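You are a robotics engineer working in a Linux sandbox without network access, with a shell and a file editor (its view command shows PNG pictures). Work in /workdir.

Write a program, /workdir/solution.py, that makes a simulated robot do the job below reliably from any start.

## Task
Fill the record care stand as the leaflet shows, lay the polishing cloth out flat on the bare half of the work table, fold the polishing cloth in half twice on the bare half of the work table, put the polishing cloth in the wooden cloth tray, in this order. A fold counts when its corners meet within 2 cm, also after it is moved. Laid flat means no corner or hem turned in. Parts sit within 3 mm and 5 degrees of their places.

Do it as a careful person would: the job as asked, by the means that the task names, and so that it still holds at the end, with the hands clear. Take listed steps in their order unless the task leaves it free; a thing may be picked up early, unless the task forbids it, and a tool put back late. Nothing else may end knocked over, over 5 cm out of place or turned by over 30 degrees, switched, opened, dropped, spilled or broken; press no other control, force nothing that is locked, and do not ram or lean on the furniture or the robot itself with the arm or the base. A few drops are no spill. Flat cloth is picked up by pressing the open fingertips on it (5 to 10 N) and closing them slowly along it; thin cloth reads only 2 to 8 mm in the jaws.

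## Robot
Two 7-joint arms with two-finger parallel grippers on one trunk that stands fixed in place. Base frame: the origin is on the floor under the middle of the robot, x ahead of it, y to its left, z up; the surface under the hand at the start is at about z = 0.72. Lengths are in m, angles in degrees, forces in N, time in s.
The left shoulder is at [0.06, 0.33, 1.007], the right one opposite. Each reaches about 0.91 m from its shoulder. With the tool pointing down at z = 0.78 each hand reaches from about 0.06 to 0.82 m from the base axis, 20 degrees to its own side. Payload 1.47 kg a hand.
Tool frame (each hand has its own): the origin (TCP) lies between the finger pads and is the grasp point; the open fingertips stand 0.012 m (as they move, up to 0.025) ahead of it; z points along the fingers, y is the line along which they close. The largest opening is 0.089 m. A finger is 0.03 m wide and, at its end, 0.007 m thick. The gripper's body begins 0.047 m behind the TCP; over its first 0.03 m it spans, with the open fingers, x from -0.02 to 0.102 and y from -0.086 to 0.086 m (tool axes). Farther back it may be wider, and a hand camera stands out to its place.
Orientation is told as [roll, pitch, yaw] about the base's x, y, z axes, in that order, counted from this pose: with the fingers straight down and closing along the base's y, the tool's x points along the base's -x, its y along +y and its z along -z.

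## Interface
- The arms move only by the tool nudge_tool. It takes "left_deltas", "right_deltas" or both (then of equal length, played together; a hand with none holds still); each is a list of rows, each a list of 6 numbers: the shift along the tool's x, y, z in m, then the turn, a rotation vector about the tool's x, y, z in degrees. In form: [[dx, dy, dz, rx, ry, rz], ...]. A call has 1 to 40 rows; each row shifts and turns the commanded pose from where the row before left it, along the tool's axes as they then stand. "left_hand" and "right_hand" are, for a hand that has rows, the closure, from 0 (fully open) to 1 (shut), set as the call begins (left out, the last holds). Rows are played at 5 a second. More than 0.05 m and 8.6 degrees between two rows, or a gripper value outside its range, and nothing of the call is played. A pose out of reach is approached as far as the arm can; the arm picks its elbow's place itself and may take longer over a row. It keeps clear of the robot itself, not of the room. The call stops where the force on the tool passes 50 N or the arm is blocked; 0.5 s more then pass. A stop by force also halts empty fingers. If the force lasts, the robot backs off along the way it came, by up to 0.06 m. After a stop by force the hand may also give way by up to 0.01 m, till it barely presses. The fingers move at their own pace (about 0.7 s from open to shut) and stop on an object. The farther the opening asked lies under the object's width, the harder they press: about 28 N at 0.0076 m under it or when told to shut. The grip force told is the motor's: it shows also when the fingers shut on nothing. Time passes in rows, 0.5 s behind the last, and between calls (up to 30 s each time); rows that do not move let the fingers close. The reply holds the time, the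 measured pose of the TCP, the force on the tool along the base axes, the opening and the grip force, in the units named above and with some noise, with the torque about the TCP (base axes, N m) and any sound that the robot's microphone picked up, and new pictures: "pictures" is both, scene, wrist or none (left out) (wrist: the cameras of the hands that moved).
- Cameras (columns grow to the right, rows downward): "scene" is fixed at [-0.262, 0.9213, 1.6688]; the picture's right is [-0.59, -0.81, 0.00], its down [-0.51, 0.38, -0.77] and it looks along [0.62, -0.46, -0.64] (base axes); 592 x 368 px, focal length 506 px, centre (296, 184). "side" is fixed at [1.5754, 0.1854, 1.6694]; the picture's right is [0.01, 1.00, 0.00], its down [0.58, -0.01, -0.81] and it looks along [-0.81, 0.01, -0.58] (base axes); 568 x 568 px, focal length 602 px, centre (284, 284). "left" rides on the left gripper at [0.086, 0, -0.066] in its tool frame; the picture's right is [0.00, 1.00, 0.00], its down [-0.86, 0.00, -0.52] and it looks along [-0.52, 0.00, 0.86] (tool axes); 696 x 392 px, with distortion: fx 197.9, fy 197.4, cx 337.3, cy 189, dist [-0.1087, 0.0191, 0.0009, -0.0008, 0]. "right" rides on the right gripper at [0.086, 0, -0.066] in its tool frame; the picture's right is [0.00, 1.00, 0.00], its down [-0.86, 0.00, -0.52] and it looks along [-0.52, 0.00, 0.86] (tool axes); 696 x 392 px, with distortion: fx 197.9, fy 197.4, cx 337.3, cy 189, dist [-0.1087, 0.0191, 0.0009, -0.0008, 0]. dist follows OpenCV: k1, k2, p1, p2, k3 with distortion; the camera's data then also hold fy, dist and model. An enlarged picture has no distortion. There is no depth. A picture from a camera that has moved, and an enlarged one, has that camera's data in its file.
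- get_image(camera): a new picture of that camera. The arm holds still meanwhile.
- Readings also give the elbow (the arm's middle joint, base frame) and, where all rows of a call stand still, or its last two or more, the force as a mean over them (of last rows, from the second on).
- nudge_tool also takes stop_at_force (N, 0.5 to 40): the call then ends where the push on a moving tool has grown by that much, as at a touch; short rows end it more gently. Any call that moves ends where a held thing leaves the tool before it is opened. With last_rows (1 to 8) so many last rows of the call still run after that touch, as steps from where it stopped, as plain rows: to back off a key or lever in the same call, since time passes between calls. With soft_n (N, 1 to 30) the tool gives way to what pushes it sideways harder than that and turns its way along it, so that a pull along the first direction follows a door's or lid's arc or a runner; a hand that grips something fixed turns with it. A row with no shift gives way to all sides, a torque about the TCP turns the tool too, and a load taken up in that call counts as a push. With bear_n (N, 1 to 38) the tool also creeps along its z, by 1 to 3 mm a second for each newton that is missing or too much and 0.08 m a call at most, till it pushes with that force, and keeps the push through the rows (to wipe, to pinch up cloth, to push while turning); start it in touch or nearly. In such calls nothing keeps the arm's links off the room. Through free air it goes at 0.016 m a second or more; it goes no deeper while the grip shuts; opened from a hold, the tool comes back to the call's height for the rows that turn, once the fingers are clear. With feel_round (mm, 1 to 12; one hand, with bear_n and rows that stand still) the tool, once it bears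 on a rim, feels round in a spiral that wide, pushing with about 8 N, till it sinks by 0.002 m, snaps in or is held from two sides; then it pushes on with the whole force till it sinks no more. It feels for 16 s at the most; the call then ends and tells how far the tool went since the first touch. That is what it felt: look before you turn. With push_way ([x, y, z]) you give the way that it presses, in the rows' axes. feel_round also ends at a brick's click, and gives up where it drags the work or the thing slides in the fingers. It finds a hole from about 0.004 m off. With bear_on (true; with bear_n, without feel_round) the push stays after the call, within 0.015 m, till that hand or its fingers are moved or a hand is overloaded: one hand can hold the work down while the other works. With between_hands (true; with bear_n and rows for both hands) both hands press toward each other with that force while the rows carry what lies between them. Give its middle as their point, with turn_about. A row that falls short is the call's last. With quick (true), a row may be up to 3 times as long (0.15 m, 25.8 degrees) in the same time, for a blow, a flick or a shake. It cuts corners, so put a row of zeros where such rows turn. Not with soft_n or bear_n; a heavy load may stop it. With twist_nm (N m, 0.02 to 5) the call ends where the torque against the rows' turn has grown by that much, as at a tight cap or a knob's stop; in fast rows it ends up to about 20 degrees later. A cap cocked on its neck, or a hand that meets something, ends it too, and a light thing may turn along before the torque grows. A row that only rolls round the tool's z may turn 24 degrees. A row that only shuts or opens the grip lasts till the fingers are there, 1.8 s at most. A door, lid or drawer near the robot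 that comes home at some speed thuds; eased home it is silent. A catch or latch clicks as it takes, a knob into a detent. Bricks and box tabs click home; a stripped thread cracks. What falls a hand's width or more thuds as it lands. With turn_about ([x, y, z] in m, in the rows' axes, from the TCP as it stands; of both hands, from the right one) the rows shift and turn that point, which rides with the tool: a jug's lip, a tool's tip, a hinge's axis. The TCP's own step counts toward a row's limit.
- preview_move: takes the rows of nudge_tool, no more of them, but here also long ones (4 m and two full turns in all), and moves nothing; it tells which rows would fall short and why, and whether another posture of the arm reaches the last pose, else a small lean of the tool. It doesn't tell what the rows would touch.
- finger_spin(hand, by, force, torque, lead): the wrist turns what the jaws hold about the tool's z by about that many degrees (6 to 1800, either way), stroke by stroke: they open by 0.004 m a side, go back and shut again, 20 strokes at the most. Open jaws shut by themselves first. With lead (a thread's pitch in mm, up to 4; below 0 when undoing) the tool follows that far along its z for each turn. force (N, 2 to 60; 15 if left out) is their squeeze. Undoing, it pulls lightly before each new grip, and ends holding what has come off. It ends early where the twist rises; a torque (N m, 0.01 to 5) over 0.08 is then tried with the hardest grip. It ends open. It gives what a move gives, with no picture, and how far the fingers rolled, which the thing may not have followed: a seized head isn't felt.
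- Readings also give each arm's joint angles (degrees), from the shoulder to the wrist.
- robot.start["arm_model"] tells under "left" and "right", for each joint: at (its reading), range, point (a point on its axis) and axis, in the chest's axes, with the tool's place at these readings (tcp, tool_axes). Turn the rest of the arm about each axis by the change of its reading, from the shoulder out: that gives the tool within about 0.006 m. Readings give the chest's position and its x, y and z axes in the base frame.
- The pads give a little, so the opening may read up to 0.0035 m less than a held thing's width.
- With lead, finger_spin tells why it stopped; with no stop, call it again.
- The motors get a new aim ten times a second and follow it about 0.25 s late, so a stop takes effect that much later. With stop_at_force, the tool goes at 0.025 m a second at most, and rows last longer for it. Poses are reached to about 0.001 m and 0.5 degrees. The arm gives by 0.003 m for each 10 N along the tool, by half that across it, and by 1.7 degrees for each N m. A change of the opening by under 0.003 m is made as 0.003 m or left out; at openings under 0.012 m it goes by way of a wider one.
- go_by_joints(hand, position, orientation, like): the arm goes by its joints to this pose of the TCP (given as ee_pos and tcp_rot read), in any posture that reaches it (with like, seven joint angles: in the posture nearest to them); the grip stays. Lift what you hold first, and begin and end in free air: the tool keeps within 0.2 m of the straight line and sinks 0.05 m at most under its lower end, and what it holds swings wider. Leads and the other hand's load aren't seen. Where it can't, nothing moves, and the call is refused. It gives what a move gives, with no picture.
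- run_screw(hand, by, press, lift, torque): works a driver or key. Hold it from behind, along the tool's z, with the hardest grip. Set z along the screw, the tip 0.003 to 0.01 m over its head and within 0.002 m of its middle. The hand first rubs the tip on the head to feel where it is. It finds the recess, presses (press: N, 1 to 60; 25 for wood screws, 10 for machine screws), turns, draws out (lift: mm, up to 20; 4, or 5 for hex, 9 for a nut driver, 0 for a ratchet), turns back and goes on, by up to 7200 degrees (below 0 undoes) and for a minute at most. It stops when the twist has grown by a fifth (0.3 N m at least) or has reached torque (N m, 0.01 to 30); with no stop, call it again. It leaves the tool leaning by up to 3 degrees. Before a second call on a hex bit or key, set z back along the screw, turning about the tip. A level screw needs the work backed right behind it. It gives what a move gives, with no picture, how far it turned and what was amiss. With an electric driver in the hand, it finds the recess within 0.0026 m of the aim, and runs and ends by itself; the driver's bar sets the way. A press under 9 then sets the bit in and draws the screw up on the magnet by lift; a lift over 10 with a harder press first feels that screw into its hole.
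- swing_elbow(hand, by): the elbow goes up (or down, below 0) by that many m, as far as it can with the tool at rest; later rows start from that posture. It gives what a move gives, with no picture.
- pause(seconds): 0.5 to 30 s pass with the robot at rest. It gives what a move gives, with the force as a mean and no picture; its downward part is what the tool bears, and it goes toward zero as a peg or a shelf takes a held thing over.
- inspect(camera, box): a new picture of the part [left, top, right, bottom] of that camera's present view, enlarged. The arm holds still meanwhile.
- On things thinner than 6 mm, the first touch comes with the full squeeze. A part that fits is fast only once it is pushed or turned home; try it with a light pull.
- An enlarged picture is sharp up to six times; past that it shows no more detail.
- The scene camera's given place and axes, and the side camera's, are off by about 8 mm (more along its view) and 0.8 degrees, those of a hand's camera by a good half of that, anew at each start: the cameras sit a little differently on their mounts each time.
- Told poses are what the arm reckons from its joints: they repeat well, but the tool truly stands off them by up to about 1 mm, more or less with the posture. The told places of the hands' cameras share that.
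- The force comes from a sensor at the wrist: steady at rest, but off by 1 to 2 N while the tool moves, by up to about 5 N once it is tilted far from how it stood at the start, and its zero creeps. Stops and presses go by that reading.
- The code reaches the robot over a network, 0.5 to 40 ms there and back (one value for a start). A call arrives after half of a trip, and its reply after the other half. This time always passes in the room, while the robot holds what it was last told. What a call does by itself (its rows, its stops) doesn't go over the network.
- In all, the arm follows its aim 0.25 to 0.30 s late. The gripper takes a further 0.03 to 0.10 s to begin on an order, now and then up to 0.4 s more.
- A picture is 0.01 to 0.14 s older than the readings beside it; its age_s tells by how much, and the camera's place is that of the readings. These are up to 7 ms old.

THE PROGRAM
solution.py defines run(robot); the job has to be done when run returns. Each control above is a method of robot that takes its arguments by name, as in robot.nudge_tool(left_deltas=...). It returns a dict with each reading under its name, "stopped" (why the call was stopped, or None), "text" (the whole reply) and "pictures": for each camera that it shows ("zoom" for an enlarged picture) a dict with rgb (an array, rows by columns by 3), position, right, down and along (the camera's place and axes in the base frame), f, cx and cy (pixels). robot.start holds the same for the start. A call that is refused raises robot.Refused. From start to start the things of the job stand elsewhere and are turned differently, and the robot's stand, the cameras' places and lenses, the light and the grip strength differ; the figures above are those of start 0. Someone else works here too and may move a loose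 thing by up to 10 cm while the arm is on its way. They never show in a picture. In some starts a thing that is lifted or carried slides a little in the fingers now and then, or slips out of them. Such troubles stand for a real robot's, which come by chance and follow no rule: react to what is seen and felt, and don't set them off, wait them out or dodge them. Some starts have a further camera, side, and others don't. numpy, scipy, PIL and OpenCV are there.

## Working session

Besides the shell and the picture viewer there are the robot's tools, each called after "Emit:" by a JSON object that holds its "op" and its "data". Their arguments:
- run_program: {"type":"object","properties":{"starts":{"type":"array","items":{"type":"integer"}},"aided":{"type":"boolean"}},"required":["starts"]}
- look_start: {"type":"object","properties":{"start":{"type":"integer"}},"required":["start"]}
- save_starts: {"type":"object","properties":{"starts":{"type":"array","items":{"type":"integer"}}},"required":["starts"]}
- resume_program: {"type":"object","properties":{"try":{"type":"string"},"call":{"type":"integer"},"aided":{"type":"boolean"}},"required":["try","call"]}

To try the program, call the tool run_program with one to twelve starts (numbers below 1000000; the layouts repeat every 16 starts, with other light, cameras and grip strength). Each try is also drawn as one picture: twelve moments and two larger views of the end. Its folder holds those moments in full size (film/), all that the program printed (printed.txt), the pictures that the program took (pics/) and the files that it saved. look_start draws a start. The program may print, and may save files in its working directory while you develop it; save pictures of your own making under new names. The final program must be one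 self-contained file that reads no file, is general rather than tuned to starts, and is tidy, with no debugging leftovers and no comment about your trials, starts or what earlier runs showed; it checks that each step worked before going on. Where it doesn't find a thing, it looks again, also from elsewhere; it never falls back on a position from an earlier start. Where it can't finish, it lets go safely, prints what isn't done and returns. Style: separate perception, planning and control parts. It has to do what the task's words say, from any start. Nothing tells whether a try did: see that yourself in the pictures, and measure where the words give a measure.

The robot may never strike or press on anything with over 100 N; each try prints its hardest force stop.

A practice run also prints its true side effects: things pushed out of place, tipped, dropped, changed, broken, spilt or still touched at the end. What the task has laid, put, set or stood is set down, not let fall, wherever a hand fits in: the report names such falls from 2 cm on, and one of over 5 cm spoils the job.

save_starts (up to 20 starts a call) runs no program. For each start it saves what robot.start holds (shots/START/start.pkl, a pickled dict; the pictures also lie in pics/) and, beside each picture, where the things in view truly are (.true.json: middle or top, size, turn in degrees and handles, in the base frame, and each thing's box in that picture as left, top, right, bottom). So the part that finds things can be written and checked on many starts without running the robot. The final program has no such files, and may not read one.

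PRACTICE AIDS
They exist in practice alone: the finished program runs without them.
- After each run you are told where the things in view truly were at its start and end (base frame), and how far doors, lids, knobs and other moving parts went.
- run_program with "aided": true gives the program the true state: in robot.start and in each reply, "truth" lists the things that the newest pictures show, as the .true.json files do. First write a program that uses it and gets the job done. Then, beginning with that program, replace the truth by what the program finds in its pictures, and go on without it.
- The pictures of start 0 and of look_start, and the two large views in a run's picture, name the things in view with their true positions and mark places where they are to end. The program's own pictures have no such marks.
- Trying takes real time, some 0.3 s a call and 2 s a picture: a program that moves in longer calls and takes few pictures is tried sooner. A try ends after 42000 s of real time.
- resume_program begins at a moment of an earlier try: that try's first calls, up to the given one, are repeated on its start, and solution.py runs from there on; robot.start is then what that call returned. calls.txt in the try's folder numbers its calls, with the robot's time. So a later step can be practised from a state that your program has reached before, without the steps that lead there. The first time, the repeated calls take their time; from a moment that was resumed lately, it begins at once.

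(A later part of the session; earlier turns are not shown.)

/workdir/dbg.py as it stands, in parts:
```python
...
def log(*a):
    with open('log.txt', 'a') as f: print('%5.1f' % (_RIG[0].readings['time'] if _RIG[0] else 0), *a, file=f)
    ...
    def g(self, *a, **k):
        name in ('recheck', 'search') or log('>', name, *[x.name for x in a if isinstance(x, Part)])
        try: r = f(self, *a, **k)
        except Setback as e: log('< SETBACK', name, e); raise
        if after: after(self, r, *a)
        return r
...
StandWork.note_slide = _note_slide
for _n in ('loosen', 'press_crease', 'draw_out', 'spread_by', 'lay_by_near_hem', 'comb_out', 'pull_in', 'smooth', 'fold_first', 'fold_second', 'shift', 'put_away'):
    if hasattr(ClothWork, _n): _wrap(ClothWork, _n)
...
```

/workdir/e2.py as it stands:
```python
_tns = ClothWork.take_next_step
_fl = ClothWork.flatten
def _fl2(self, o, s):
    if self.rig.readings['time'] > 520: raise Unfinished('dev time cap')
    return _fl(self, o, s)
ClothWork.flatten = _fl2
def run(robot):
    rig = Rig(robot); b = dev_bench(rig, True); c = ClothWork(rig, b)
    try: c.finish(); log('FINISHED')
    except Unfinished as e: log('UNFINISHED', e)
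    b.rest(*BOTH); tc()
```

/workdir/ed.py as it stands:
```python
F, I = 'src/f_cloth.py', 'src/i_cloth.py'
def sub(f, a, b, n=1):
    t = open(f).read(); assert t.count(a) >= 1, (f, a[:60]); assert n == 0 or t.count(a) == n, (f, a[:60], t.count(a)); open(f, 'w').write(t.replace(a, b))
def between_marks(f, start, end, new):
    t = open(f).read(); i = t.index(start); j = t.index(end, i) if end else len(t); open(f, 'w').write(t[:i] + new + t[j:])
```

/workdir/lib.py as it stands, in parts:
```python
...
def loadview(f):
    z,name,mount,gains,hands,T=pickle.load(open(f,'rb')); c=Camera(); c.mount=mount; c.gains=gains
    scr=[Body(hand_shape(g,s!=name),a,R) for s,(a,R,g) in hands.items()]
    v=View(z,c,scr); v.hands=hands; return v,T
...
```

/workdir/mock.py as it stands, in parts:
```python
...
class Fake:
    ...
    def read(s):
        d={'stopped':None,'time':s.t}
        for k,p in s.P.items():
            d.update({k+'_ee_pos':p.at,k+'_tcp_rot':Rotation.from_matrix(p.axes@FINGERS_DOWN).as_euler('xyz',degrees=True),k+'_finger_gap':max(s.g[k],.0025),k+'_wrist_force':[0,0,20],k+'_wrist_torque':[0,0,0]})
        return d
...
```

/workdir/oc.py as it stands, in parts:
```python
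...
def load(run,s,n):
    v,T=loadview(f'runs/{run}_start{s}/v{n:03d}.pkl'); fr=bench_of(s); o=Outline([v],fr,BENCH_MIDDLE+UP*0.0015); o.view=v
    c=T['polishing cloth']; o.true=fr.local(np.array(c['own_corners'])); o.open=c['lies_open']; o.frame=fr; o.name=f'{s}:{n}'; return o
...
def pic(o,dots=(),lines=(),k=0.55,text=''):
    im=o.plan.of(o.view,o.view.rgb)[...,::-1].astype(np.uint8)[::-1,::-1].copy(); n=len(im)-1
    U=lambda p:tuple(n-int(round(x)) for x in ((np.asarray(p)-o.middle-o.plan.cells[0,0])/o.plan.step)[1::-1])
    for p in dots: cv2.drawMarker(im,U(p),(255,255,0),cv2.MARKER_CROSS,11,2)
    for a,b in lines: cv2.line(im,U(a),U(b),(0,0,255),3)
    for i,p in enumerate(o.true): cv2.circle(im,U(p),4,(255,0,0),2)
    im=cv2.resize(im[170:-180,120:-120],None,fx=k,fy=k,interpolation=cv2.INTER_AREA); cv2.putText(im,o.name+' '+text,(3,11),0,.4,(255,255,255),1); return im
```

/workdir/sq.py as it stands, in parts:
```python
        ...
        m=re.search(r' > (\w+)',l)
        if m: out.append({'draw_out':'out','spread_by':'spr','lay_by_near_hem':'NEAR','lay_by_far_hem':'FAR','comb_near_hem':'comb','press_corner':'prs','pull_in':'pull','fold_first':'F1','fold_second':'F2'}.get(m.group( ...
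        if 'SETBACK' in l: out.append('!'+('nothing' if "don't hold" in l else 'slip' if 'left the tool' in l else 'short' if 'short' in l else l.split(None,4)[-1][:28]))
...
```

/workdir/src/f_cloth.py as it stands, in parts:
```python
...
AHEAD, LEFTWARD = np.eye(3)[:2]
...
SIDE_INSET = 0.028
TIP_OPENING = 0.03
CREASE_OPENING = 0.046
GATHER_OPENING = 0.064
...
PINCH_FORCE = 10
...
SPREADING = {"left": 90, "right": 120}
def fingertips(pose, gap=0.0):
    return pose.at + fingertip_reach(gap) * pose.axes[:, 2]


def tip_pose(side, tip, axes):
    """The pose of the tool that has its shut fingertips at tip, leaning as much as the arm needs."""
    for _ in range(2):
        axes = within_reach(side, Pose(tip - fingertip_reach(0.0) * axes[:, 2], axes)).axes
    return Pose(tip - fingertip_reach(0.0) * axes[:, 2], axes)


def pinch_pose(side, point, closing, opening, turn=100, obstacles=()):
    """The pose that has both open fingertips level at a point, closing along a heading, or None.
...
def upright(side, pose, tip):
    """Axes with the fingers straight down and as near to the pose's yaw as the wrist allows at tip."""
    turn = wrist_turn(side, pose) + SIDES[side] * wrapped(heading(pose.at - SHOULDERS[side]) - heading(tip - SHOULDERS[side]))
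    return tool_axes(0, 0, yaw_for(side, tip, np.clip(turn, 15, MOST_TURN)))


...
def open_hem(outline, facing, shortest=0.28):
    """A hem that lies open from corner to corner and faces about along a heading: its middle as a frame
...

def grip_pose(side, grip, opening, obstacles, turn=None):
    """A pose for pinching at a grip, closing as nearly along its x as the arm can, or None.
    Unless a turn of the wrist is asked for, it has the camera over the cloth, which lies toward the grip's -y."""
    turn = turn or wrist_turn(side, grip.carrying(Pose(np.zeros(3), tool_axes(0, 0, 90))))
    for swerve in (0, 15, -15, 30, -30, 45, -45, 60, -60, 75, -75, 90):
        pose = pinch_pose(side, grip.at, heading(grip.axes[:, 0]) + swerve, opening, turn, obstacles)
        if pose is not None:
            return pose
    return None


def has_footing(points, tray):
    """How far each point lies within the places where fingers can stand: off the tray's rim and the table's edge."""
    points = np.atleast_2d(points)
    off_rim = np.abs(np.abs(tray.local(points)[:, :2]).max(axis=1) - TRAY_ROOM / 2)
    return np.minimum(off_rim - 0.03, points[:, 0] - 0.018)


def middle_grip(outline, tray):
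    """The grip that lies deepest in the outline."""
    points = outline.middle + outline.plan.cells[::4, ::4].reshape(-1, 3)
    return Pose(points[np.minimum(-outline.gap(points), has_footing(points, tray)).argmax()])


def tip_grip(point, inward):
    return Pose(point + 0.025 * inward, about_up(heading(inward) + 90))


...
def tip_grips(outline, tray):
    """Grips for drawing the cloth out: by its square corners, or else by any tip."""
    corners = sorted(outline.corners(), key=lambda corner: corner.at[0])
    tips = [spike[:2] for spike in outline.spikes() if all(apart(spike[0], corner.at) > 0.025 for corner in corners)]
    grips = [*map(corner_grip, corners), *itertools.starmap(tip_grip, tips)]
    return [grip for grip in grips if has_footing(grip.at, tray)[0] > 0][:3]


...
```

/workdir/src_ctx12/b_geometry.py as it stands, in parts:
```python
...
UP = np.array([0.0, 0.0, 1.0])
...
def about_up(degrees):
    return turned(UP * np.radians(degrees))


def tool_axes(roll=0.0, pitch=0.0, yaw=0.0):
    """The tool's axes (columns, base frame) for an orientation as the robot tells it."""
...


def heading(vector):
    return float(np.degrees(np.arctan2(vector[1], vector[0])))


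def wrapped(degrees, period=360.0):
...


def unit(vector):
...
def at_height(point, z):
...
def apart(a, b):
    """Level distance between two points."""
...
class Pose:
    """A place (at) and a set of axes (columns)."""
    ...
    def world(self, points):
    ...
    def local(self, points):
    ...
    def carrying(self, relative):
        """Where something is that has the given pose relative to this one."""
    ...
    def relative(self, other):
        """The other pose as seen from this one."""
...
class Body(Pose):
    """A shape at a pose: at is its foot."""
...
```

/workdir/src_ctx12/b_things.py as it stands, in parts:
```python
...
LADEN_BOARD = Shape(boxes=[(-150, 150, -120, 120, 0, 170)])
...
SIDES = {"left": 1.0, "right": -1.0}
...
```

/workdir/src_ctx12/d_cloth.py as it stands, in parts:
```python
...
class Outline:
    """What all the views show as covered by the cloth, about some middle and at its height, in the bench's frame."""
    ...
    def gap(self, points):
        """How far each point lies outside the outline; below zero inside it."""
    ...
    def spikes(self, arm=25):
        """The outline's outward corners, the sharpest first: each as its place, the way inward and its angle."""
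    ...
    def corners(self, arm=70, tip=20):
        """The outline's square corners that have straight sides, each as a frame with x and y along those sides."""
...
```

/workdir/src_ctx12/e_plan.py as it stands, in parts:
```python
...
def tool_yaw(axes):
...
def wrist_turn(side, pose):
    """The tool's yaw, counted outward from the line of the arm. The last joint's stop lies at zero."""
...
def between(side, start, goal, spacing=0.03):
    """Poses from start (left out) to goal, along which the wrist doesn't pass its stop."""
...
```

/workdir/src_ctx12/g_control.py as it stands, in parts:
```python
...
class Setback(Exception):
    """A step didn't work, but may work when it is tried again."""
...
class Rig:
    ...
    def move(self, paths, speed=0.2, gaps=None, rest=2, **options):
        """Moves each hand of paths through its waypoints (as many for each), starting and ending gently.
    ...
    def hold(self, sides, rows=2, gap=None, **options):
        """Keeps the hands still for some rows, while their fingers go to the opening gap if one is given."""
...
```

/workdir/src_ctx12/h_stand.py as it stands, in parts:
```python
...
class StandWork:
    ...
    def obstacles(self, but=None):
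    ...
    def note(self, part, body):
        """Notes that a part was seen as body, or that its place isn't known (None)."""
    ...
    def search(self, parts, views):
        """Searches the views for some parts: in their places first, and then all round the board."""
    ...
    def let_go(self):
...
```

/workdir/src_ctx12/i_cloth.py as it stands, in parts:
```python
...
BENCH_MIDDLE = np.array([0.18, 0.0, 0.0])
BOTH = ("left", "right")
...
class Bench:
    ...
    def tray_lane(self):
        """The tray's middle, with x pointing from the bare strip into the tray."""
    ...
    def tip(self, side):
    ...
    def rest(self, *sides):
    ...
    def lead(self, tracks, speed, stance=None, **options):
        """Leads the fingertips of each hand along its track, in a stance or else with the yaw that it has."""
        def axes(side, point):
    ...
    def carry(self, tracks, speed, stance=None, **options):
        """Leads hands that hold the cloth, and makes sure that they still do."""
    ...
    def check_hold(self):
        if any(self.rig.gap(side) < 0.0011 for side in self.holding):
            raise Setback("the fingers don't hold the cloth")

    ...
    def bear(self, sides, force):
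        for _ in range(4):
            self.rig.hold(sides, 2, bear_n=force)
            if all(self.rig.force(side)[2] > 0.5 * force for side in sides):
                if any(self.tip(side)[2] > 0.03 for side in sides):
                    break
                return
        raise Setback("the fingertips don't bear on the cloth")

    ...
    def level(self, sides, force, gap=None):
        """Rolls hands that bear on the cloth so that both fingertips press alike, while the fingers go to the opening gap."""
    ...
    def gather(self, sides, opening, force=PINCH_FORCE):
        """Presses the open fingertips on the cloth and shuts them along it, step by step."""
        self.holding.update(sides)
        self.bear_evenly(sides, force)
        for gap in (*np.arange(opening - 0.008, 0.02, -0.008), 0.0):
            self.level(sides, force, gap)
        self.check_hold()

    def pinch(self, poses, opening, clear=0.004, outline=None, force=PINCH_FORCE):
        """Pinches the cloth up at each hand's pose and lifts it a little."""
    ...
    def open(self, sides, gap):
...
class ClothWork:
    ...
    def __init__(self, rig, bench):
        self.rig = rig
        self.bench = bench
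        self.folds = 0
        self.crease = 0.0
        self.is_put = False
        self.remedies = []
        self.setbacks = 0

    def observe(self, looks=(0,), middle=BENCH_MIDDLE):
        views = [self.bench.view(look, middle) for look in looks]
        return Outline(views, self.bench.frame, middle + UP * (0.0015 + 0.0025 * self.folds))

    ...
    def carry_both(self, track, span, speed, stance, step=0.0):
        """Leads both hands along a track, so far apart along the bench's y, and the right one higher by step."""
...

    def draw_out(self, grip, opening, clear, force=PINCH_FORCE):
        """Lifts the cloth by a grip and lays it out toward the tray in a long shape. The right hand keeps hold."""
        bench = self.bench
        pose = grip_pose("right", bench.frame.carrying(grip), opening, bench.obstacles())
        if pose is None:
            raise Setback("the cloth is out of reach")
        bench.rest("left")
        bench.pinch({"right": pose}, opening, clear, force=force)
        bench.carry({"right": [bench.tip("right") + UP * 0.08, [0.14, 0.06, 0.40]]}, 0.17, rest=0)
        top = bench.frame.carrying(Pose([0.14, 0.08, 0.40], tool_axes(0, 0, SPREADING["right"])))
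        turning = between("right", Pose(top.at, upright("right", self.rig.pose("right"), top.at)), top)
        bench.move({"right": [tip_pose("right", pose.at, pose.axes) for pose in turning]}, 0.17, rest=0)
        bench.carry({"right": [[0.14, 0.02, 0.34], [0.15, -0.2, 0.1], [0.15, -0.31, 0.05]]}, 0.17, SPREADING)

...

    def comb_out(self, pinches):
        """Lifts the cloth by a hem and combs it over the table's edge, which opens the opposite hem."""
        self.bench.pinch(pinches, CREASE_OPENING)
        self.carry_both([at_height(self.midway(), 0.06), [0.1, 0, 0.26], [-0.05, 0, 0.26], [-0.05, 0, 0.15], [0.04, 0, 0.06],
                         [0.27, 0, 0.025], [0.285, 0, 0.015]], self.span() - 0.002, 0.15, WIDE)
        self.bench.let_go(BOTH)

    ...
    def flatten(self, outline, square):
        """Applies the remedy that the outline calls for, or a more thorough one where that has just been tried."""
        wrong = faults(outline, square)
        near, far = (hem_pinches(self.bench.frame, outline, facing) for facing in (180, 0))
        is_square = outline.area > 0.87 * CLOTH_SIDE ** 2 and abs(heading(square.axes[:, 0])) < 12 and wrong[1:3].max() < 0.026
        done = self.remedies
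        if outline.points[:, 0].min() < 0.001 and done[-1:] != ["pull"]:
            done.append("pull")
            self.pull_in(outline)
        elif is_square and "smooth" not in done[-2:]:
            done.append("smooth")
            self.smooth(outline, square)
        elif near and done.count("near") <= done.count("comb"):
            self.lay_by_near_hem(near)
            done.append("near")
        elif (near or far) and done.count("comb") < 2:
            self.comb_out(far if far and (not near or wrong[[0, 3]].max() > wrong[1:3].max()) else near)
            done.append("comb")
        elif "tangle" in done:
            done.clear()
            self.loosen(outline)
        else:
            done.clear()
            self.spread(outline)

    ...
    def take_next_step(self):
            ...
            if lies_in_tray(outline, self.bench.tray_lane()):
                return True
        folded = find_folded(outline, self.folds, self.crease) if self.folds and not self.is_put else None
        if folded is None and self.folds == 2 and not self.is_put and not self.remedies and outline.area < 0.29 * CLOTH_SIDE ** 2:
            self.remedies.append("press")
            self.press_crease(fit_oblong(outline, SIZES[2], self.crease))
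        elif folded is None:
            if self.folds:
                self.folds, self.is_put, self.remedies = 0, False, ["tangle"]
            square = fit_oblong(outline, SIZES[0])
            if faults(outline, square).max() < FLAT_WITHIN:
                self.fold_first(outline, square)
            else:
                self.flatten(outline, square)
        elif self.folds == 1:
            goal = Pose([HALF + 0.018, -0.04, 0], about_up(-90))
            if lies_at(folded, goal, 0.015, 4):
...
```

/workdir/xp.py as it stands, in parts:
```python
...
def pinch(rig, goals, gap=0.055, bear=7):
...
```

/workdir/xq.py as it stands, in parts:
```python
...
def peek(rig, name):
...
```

View /workdir/v/a.png

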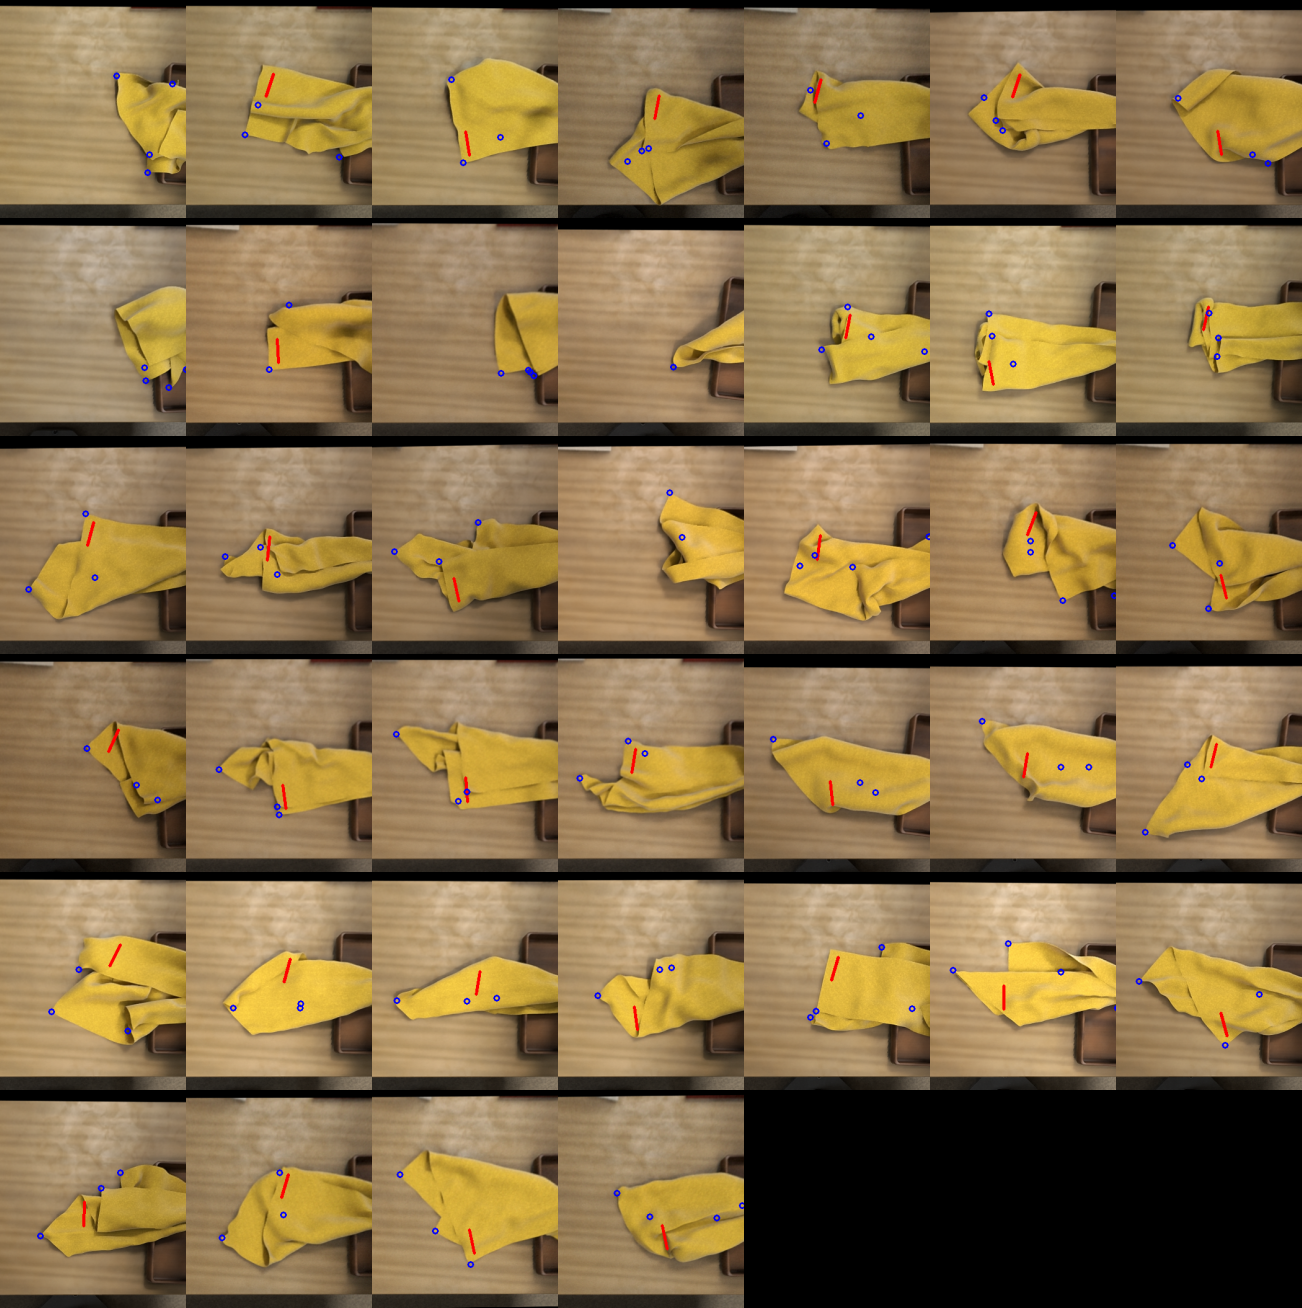

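```bash
cd /workdir && grep -n "LADEN" -B1 -A3 src/b_things.py | head -20; cat > t1.py <<'E'
from oc import *
import re
for d in sorted(glob.glob('runs/085_start*')):
    s=int(d.split('start')[1]); n=0; looks=[]
    for l in open(d+'/log.txt'):
        m=re.search(r' #(\d+) look',l)
        if m: looks.append(int(m[1]))
        if 'out of reach' in l and 'SETBACK' in l:
            o=load('085',s,looks[-2]); c=pickle.load(open('cache/bench%d.pkl'%s,'rb')); fr=o.frame
            t=fr.relative(Pose(c[4],c[5])); lane=Pose(t.at, about_up(wrapped(heading(t.axes[:, 0]), 90) - 90))
            ob=[Body(LADEN_BOARD,c[0],c[1])]
            print(s,looks[-2],fr.at[:2].round(2),[(tuple((g.at[:2]*1000).round()),grip_pose('right',fr.carrying(g),.03,ob) is not None,grip_pose('right',fr.carrying(g),.03,[]) is not None) for g in tip_grips(o,lane)])
E
python t1.py | sed 's/np.float64//g'
```

```text
9-BOARD_Z = TABLE_Z + BOARD.height
10:LADEN_BOARD = Shape(boxes=[(-150, 150, -120, 120, 0, 170)])
11-
12-# The stand's x points from the trough to the wells, its y from the pins to the wells.
13-STAND = Shape(
3 108 [0.47 0.13] [(((272.0), (3.0)), False, False), (((171.0), (-157.0)), True, True), (((196.0), (-44.0)), True, True)]
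3 201 [0.47 0.13] [(((288.0), (199.0)), False, False), (((300.0), (-174.0)), True, True), (((234.0), (80.0)), False, False)]
32 19 [0.37 0.18] [(((133.0), (104.0)), True, True), (((101.0), (61.0)), True, True), (((247.0), (6.0)), True, True)]
32 29 [0.37 0.18] [(((133.0), (104.0)), True, True), (((100.0), (61.0)), True, True), (((247.0), (5.0)), True, True)]
5 123 [0.32 0.16] [(((319.0), (129.0)), False, False), (((322.0), (-162.0)), True, True), (((257.0), (-141.0)), True, True)]
7 161 [0.47 0.08] [(((286.0), (75.0)), False, False), (((160.0), (-35.0)), True, True), (((321.0), (-82.0)), False, False)]
7 257 [0.47 0.08] [(((189.0), (-67.0)), True, True), (((232.0), (81.0)), False, False), (((285.0), (-60.0)), True, True)]
```

```bash
cd /workdir && cat > t1.py <<'E'
from oc import *
import re
ims=[]
for run in ('085',):
 for d in sorted(glob.glob(f'runs/{run}_start*')):
    s=int(d.split('start')[1]); n=0; looks=[]
    for l in open(d+'/log.txt'):
        m=re.search(r' #(\d+) look',l)
        if m: looks.append(int(m[1]))
        if '> draw_out' in l or 'SETBACK' in l: break
    vs=[loadview(f'{d}/v{k:03d}.pkl') for k in looks[-2:]]; c=pickle.load(open('cache/bench%d.pkl'%s,'rb')); fr=Pose(c[2],c[3])
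    o=Outline([v[0] for v in vs],fr,BENCH_MIDDLE+UP*.0015); o.view=vs[0][0]; o.true=fr.local(np.array(vs[0][1]['polishing cloth']['own_corners'])); o.name=str(s)
    t=fr.relative(Pose(c[4],c[5])); lane=Pose(t.at, about_up(wrapped(heading(t.axes[:, 0]), 90) - 90)); ob=[Body(LADEN_BOARD,c[0],c[1])]
    G=tip_grips(o,lane); r=lambda g,ob:(lambda p:p and (round(tool_yaw(p.axes)),round(np.degrees(np.arccos(-p.axes[2,2]-1e-9)))))(grip_pose('right',fr.carrying(g),.03,ob))
    print(s,fr.at[:2].round(2),len(o.corners()),[round(a) for _,_,a in o.spikes()],[(*(g.at[:2]*1000).round().astype(int).tolist(),r(g,ob),r(g,[])) for g in G[:2]])
    ims.append(pic(o,[G[0].at],[g.world([[-.015,0,0],[.015,0,0]]) for g in G],1.0)[60:310,90:300])
cv2.imwrite('v/a.png',np.vstack([np.hstack(ims[i:i+6]) for i in range(0,12,6)]))
E
python t1.py
```

```text
1 [0.47 0.04] 0 [63, 74, 86, 111, 112, 130, 137] [(99, 47, (-218, 0), (-218, 0)), (191, 108, (-163, 14), (-163, 14))]
13 [0.32 0.05] 0 [49, 65, 92, 92, 111, 124, 137] [(96, 41, (-231, 0), (-231, 0)), (185, 101, (-164, 0), (-164, 0))]
18 [0.42 0.08] 0 [54, 73, 87, 98, 112, 139] [(97, 52, (-226, 0), (-226, 0)), (191, 114, (-162, 14), (-162, 14))]
25 [0.37 0.05] 0 [58, 77, 92, 108, 110, 138] [(98, 36, (-223, 0), (-223, 0)), (192, 96, (-164, 0), (-164, 0))]
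27 [0.47 0.1 ] 0 [62, 73, 92, 108, 112, 140] [(98, 35, (-221, 0), (-221, 0)), (189, 94, (-148, 20), (-148, 20))]
29 [0.32 0.04] 0 [59, 79, 93, 102, 113, 136] [(98, 44, (-223, 0), (-223, 0)), (193, 104, (-166, 0), (-166, 0))]
3 [0.47 0.13] 0 [65, 66, 88, 111, 111, 138] [(99, 60, (-204, 10), (-204, 10)), (191, 122, None, None)]
30 [0.32 0.2 ] 0 [61, 70, 91, 97, 112, 123, 137] [(98, 36, (-221, 0), (-221, 0)), (187, 95, (-162, 18), (-162, 18))]
32 [0.37 0.18] 0 [68, 87, 110, 112, 113] [(194, 121, None, None), (247, 6, (1, 14), (1, 14))]
4 [0.42 0.06] 0 [59, 76, 94, 109, 109, 134, 136] [(98, 28, (-223, 0), (-223, 0)), (189, 87, (-164, 4), (-164, 4))]
5 [0.32 0.16] 0 [76, 93, 103, 105, 108] [(189, 86, (-163, 6), (-163, 6)), (246, -28, (-39, 0), (-39, 0))]
7 [0.47 0.08] 0 [64, 72, 88, 110, 112, 139] [(99, 54, (-219, 0), (-219, 0)), (192, 115, None, None)]
```

View /workdir/v/a.png

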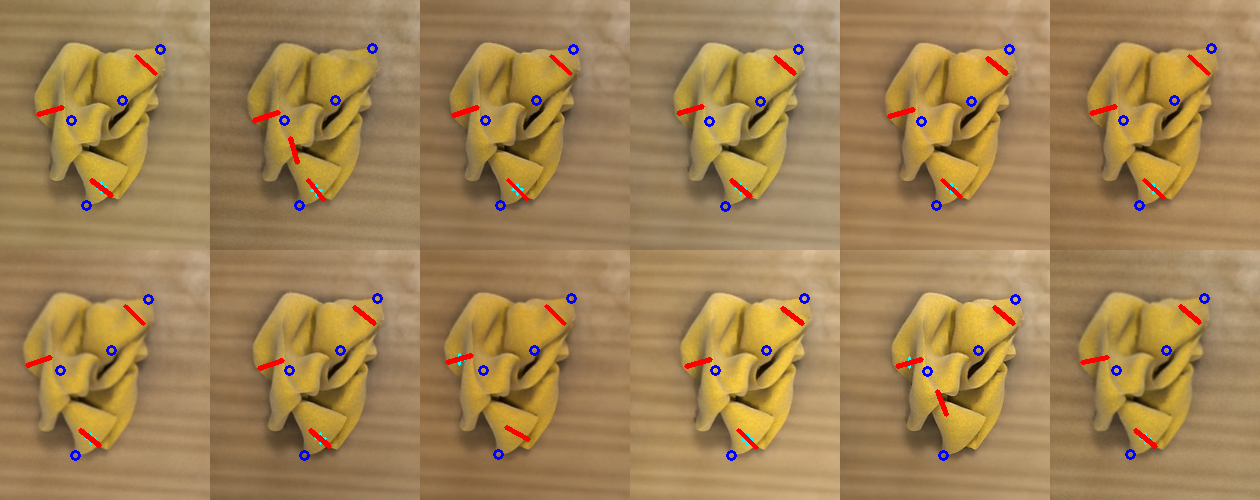

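```bash
cd /workdir && for r in 083 085; do for d in runs/${r}_start*; do echo -n "${d#runs/} "; grep -m1 -A1 NOTE $d/log.txt | tail -1 | cut -c8-140; done; done; sed -n '/> draw_out/,/NOTE/p' runs/085_start27/log.txt | head -16 | cut -c1-170
```

```text
083_start1  TRUE [[208, -178, 1], [70, 8, 2], [170, -69, 4], [127, -318, 33]] open 0.4 top 72 sides [165. 231. 126. 255.] MEET 332
083_start13  TRUE [[224, -118, 1], [45, 22, 4], [175, -49, 10], [121, -285, 54]] open 0.42 top 68 sides [203. 226. 147. 246.] MEET 320
083_start18  TRUE [[218, -149, 1], [3, -11, 1], [210, -58, 1], [130, -302, 43]] open 0.4 top 66 sides [181. 256. 212. 259.] MEET 320
083_start25  TRUE [[238, -118, 1], [80, 3, 24], [133, -55, 3], [132, -294, 47]] open 0.36 top 62 sides [211. 200.  81. 243.] MEET 302
083_start29  TRUE [[240, -125, 1], [115, -16, 1], [84, -51, 7], [132, -298, 39]] open 0.37 top 64 sides [207. 166.  48. 255.] MEET 286
083_start3  TRUE [[119, -54, 8], [129, -10, 1], [118, -17, 9], [123, -294, 66]] open 0.34 top 66 sides [247.  46.  15. 283.] MEET 291
083_start30  TRUE [[205, -144, 1], [149, 28, 12], [139, -49, 2], [127, -303, 51]] open 0.42 top 63 sides [184. 181.  78. 259.] MEET 334
083_start32  TRUE [[231, -96, 1], [180, -24, 1], [126, -39, 7], [128, -305, 45]] open 0.34 top 61 sides [237.  88.  56. 269.] MEET 289
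085_start1  TRUE [[68, -157, 1], [180, -48, 4], [157, -66, 2], [129, -289, 41]] open 0.32 top 66 sides [151. 156.  29. 228.] MEET 249
085_start13  TRUE [[222, -105, 1], [75, -32, 1], [229, -34, 1], [133, -292, 45]] open 0.42 top 58 sides [211. 164. 154. 278.] MEET 278
085_start18  TRUE [[193, -170, 1], [120, -5, 7], [170, -73, 2], [122, -294, 44]] open 0.42 top 62 sides [149. 181.  85. 230.] MEET 291
085_start25  TRUE [[210, -110, 1], [126, 19, 9], [175, -37, 3], [142, -278, 44]] open 0.41 top 62 sides [186. 154.  75. 247.] MEET 299
085_start27  TRUE [[65, -133, 16], [152, 9, 1], [123, -62, 2], [121, -288, 52]] open 0.46 top 64 sides [168. 167.  77. 231.] MEET 303
085_start29  TRUE [[111, -138, 1], [249, 21, 1], [69, -46, 1], [131, -296, 51]] open 0.51 top 65 sides [167. 211. 192. 262.] MEET 342
085_start3  TRUE [[87, -165, 15], [191, -110, 1], [108, -132, 1], [118, -321, 6]] open 0.25 top 68 sides [159. 118.  86. 189.] MEET 223
085_start30  TRUE [[193, -143, 1], [55, 17, 3], [225, -78, 16], [129, -294, 50]] open 0.45 top 63 sides [171. 211. 195. 239.] MEET 323
085_start32  TRUE [[220, -145, 1], [60, 19, 8], [133, -29, 3], [168, -285, 46]] open 0.39 top 53 sides [156. 229.  88. 262.] MEET 325
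085_start4  TRUE [[174, -157, 1], [60, -5, 4], [157, -79, 9], [131, -286, 60]] open 0.41 top 63 sides [148. 190. 122. 215.] MEET 295
085_start5  TRUE [[178, -73, 1], [190, -121, 1], [181, -258, 7], [184, -204, 38]] open 0.19 top 95 sides [136.  49. 137.  62.] MEET 185
085_start7  TRUE [[104, -128, 38], [157, -4, 1], [219, -93, 1], [129, -305, 44]] open 0.32 top 62 sides [179. 140. 108. 234.] MEET 305
 37.7 > draw_out
 41.7 #22 nudge 16  l [ 338.2  579.3 1049. ] [-0.2  0.  80.2] gap 0.0 g23 F[0.4 0.1 0.1] 
 47.7 #23 nudge 27 {'right_hand': 0.66} r [569.5 139.1 782.7] [ -0.4   0.2 139. ] gap 30.1 g0 F[-0.2  0.2 -0.1] 
 48.5 #24 nudge 1  r [569.2 137.8 775.1] [  0.   -0.1 139. ] gap 30.1 g0 F[ 0.1 -0.1 -0.4] 
 50.3 #25 nudge 6  r [569.  137.5 752.2] [  0.1  -0.1 138.5] gap 30.1 g0 F[-0.1 -0.2  0.5] 
 51.3 #26 nudge 2 {'bear_n': 10} r [569.3 138.  747.1] [ -0.1   0.  138.5] gap 30.1 g0 F[-0.8 -0.5  3.9] 
 52.3 #27 nudge 2 {'bear_n': 10} r [569.8 138.4 746.8] [ -0.3   0.  138.5] gap 30.4 g1 F[-1.5 -1.   7.7] 
 53.6 #28 nudge 3 {'right_hand': 0.75, 'bear_n': 10} r [571.2 139.4 747.2] [ -0.5  -0.1 138.5] gap 20.8 g2 F[-0.3  0.1  9.5] 
 59.6 #29 nudge 3 {'right_hand': 1.0, 'bear_n': 10} r [571.4 139.7 746.7] [ -0.6   0.4 138.5] gap 3.5 g8 F[-0.2 -0.8  9.2] 
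 61.0 #30 nudge 4  r [569.6 137.7 763.4] [  0.    0.  138.5] gap 2.4 g4 F[ 0.   0.1 -0.3] 
 64.5 #31 nudge 14  r [ 602.4  154.4 1140.3] [-29.6   3.3 137.6] gap 2.4 g4 F[-0.5  0.8 -0.6] 
 66.1 #32 nudge 5  r [ 600.4  174.2 1140.5] [-32.7  -7.  122.3] gap 2.4 g4 F[-0.4 -0.1 -0.3] 
 70.7 #33 nudge 20  r [ 618.  -207.7  795. ] [  0.1  -0.1 119.8] gap 2.4 g3 F[ 0.   0.2 -0.1] 
 74.5 #34 nudge 16 {'left_hand': 1.0} l [ 630.4  102.9 1078.7] [-0.3 -3.  -0.3] gap 0.0 g23 F[-0.1  0.   0. ] 
 74.5 #35 look left
 74.5   NOTE area 0.51 hem None grip (array([166.2, -36.1]), -4)
```

```bash
cd /workdir && python - <<'E'
from ed import *
between_marks(F,'def grip_pose','def has_footing','''def grip_pose(side, grip, opening, obstacles, turn=None):
    """A pose for pinching at a grip, closing as nearly along its x as the arm can, or None.
    Unless a turn of the wrist is asked for, it has the camera over the cloth, which lies toward the grip's -y."""
    turn = turn or wrist_turn(side, grip.carrying(Pose(np.zeros(3), tool_axes(0, 0, 90))))
    for swerve in (0, 15, -15, 30, -30, 45, -45, 60, -60, 75, -75, 90):
        pose = pinch_pose(side, grip.at, heading(grip.axes[:, 0]) + swerve, opening, turn, obstacles)
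        if pose is not None:
            return pose
    return None


''')
between_marks(F,'def tip_grip(',None,'''def tip_grips(outline, tray, way):
    """Grips by the outline's tips, each with the fingers' opening, beginning with the tip that lies farthest in one way."""
    grips, corners = [], outline.corners()
    for point, inward, angle in sorted(outline.spikes(), key=lambda spike: -spike[0] @ way):
        corner = next((corner for corner in corners if apart(corner.at, point) < 0.02), None)
        depth, opening = (0.025, 0.03) if corner is None else (0.038, 0.038)
        if corner is not None:
            point, inward = corner.at, unit(corner.axes[:, 0] + corner.axes[:, 1])
        grip = Pose(point + depth * inward, about_up(heading(inward) + 90))
        if angle < 125 and has_footing(grip.at, tray)[0] > 0:
            grips.append((grip, opening))
    return grips


def shoulder_grip(outline, held, asides):
    """A grip far from the held point, and far aside from the line to the cloth's end, which is its diagonal.
    There it is near to a corner that shares a hem with the held one. asides are the angles from that line to choose from."""
    held = at_height(held, 0)
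    diagonal = heading(max(outline.points - held, key=np.linalg.norm))
    pads = [[x * (CREASE_OPENING / 2 + 0.004), y, 0] for x in (-1, 0, 1) for y in (0, 0.013)]
    places = itertools.product(np.arange(0.19, 0.291, 0.005), asides)
    for distance, aside in sorted(places, key=lambda place: -150 * place[0] - abs(place[1])):
        grip = Pose(held, about_up(diagonal + aside - 90)).carrying(Pose(LEFTWARD * distance))
        if outline.gap(grip.world(pads)).max() < -0.007 and grip.world(pads)[:, 0].min() > 0.008:
            return grip
    return None
''')
sub(F,'TIP_OPENING = 0.03\n','')
sub(I,'''        for _ in range(4):
            self.rig.hold(sides, 2, bear_n=force)''','''        for _ in range(10):
            self.rig.hold(sides, 2, bear_n=force)''')
sub(I,'< 0.0011 for side','< 0.0005 for side')
between_marks(I,'    def draw_out(','    def comb_out','''    def take_by(self, grips, clear, force=PINCH_FORCE):
        """Pinches the cloth with the right hand at one of the grips: the first in reach, or a later one after a setback."""
        bench = self.bench
        choices = ((grip_pose("right", bench.frame.carrying(grip), opening, bench.obstacles()), opening) for grip, opening in grips)
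        choices = list(itertools.islice((choice for choice in choices if choice[0]), self.setbacks // 2 + 1))
        if not choices:
            self.tangles += 1
            raise Setback("the cloth is out of reach")
        bench.rest("left")
        bench.pinch({"right": choices[-1][0]}, choices[-1][1], clear, force=force)
        self.peek('first')

    def trail(self, track):
        """Lifts what the right hand holds till it hangs free, and lays it out toward the tray in a long shape."""
        bench = self.bench
        bench.carry({"right": [bench.tip("right") + UP * 0.08, [0.14, 0.06, 0.40]]}, 0.17, rest=0)
        top = bench.frame.carrying(Pose([0.14, 0.08, 0.40], tool_axes(0, 0, SPREADING["right"])))
        turning = between("right", Pose(top.at, upright("right", self.rig.pose("right"), top.at)), top)
        bench.move({"right": [tip_pose("right", pose.at, pose.axes) for pose in turning]}, 0.17, rest=0)
        bench.carry({"right": [[0.14, 0.02, 0.34], *track]}, 0.17, SPREADING)

    def lay_out(self):
        """Lays what the right hand holds on the strip, so that its lowest point, which is a corner, lies at the left."""
        self.trail([[0.15, -0.11, 0.1], [0.15, -0.17, 0.012]])
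        self.bench.let_go(["right"])
        self.tail = LEFTWARD

    def loosen(self, outline):
        """Lifts the top layer by its middle, so that folds fall open, and lays the cloth out again."""
        self.take_by([(middle_grip(outline, self.bench.tray_lane()), CREASE_OPENING)], 0.02, 6)
        self.lay_out()
        self.tangles = 0

    def spread_by(self, grip):
        """Takes a grip with the left hand, stretches the cloth between both hands and combs it over the table's edge.
        The right hand keeps hold."""
        bench = self.bench
        pose = grip_pose("left", bench.frame.carrying(grip), CREASE_OPENING, bench.obstacles(), 100)
        if pose is None:
            raise Setback("the cloth is out of reach")
        bench.pinch({"left": pose}, CREASE_OPENING, 0.006, force=8)
        self.peek('second')
        span = self.span() - 0.005
        bench.carry({side: [at_height(bench.tip(side), 0.08)] for side in BOTH}, 0.17, rest=0)
        self.carry_both([[0.1, 0, 0.33]], span, 0.17, SPREADING)
        bench.lead({side: [[0.1, sign * 0.17, 0.33]] for side, sign in SIDES.items()}, 0.05, SPREADING, rest=0, stop_at_force=2.5)
        bench.check_hold()
        self.carry_both([[-0.05, 0, 0.33], [-0.05, 0, 0.2], [0.04, 0, 0.08], [0.14, 0, 0.04], [0.29, 0, 0.03], [0.3, 0, 0.015]],
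                        self.span() - 0.006, 0.17, SPREADING)
        bench.let_go(["left"])

    def spread(self, outline):
        """Opens the cloth out till its near hem lies open from corner to corner."""
        bench = self.bench
        self.take_by(tip_grips(self.observe((0, 1), outline.middle), bench.tray_lane(), self.tail), 0.008)
        self.tail = -AHEAD
        self.trail([[0.15, -0.2, 0.1], [0.15, -0.31, 0.05]])
        outline = self.observe()
        grip = shoulder_grip(outline, bench.tip("right"), range(-45, 46))
        self.note(outline, grip)
        if grip is None:
            self.tangles += 1
            self.lay_out()
            return
        self.tangles = 0
        for _ in range(3):
            self.spread_by(grip)
            outline = self.observe()
            grip = None if open_hem(outline, 180, 0.295) else shoulder_grip(outline, bench.tip("right"), range(10, 70))
            self.note(outline, grip)
            if grip is None:
                break
        bench.let_go(["right"])

''')
sub(I,'''        elif "tangle" in done:
            done.clear()''','''        elif self.tangles > 1:
            done.clear()''')
sub(I,'''self.folds, self.is_put, self.remedies = 0, False, ["tangle"]''','''self.folds, self.is_put, self.remedies, self.tangles = 0, False, [], self.folds''')
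sub(I,'''        self.setbacks = 0

    def observe''','''        self.setbacks = 0
        self.tangles = 0
        self.tail = -AHEAD

    def observe''')
sub(I,'''            self.level(sides, force, gap)
        self.check_hold()
''','''            self.level(sides, force, gap)
        self.check_hold()
        self.firm_up(sides, force)
''')
sub('dbg.py',"('loosen', 'press_crease', 'draw_out',","('loosen', 'press_crease', 'take_by', 'lay_out',")
sub('sq.py',"'draw_out':'out'","'draw_out':'out','take_by':'out'")
E
python build.py xp.py xq.py e2.py >/dev/null; cat > t.py <<'E'
from oc import *
import re
ims=[]
for run in ('083','085'):
  for d in sorted(glob.glob(f'runs/{run}_start*')):
    s=int(d.split('start')[1]); last='';n=0;k=0; L=open(d+'/log.txt').read().split('\n')
    for i,l in enumerate(L):
        m=re.search(r' #(\d+)',l)
        if m: n=int(m[1])
        m=re.search(r' > (\w+)',l)
        if m: last=m[1]
        m=re.search(r" r \[([^\]]*)\] \[([^\]]*)\]",l)
        if m: rp=Pose(np.array(m[1].split(),float)/1000,tool_axes(*map(float,m[2].split())))
        if 'NOTE' in l and last=='spread_by':
            o=load(run,s,n); held=o.frame.local(fingertips(rp)); h=open_hem(o,180,.295)
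            if h: continue
            g=shoulder_grip(o,held,range(10,70))
            ims.append(pic(o,[at_height(held,0)],[g.world([[-.023,0,0],[.023,0,0]])] if g else [],0.45)[:,10:-10])
print(len(ims)); ims=ims[:64]; c=8; ims+=[0*ims[0]]*(-len(ims)%c)
cv2.imwrite('v/a.png',np.vstack([np.hstack(ims[i:i+c]) for i in range(0,len(ims),c)]))
E
python t.py; sed -i 's/G=tip_grips(o,lane);/G=[g for g,_ in tip_grips(o,lane,-AHEAD)];/; s#v/a.png#v/b.png#' t1.py; python t1.py | cut -c1-100
```

```text
59
1 [0.47 0.04] 0 [63, 74, 86, 111, 112, 130, 137] [(99, 47, (-218, 0), (-218, 0)), (146, 67, (-248, 0
13 [0.32 0.05] 0 [49, 65, 92, 92, 111, 124, 137] [(96, 41, (-231, 0), (-231, 0)), (144, 68, (-253, 0
18 [0.42 0.08] 0 [54, 73, 87, 98, 112, 139] [(97, 52, (-226, 0), (-226, 0)), (146, 77, (-245, 0), (-
25 [0.37 0.05] 0 [58, 77, 92, 108, 110, 138] [(98, 36, (-223, 0), (-223, 0)), (143, 57, (-247, 0), (
27 [0.47 0.1 ] 0 [62, 73, 92, 108, 112, 140] [(98, 35, (-221, 0), (-221, 0)), (143, 53, (-249, 18), 
29 [0.32 0.04] 0 [59, 79, 93, 102, 113, 136] [(98, 44, (-223, 0), (-223, 0)), (141, 67, (-240, 0), (
3 [0.47 0.13] 0 [65, 66, 88, 111, 111, 138] [(99, 60, (-204, 10), (-204, 10)), (145, 83, (87, 20), (
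30 [0.32 0.2 ] 0 [61, 70, 91, 97, 112, 123, 137] [(98, 36, (-221, 0), (-221, 0)), (142, 59, (-242, 2
32 [0.37 0.18] 0 [68, 87, 110, 112, 113] [(105, 52, (-208, 0), (-208, 0)), (140, 80, (-242, 18), (-2
4 [0.42 0.06] 0 [59, 76, 94, 109, 109, 134, 136] [(98, 28, (-223, 0), (-223, 0)), (141, 47, (-246, 0
5 [0.32 0.16] 0 [76, 93, 103, 105, 108] [(104, 18, (-210, 0), (-210, 0)), (141, 46, (-248, 0), (-248
7 [0.47 0.08] 0 [64, 72, 88, 110, 112, 139] [(99, 54, (-219, 0), (-219, 0)), (144, 75, (-259, 12), (
```

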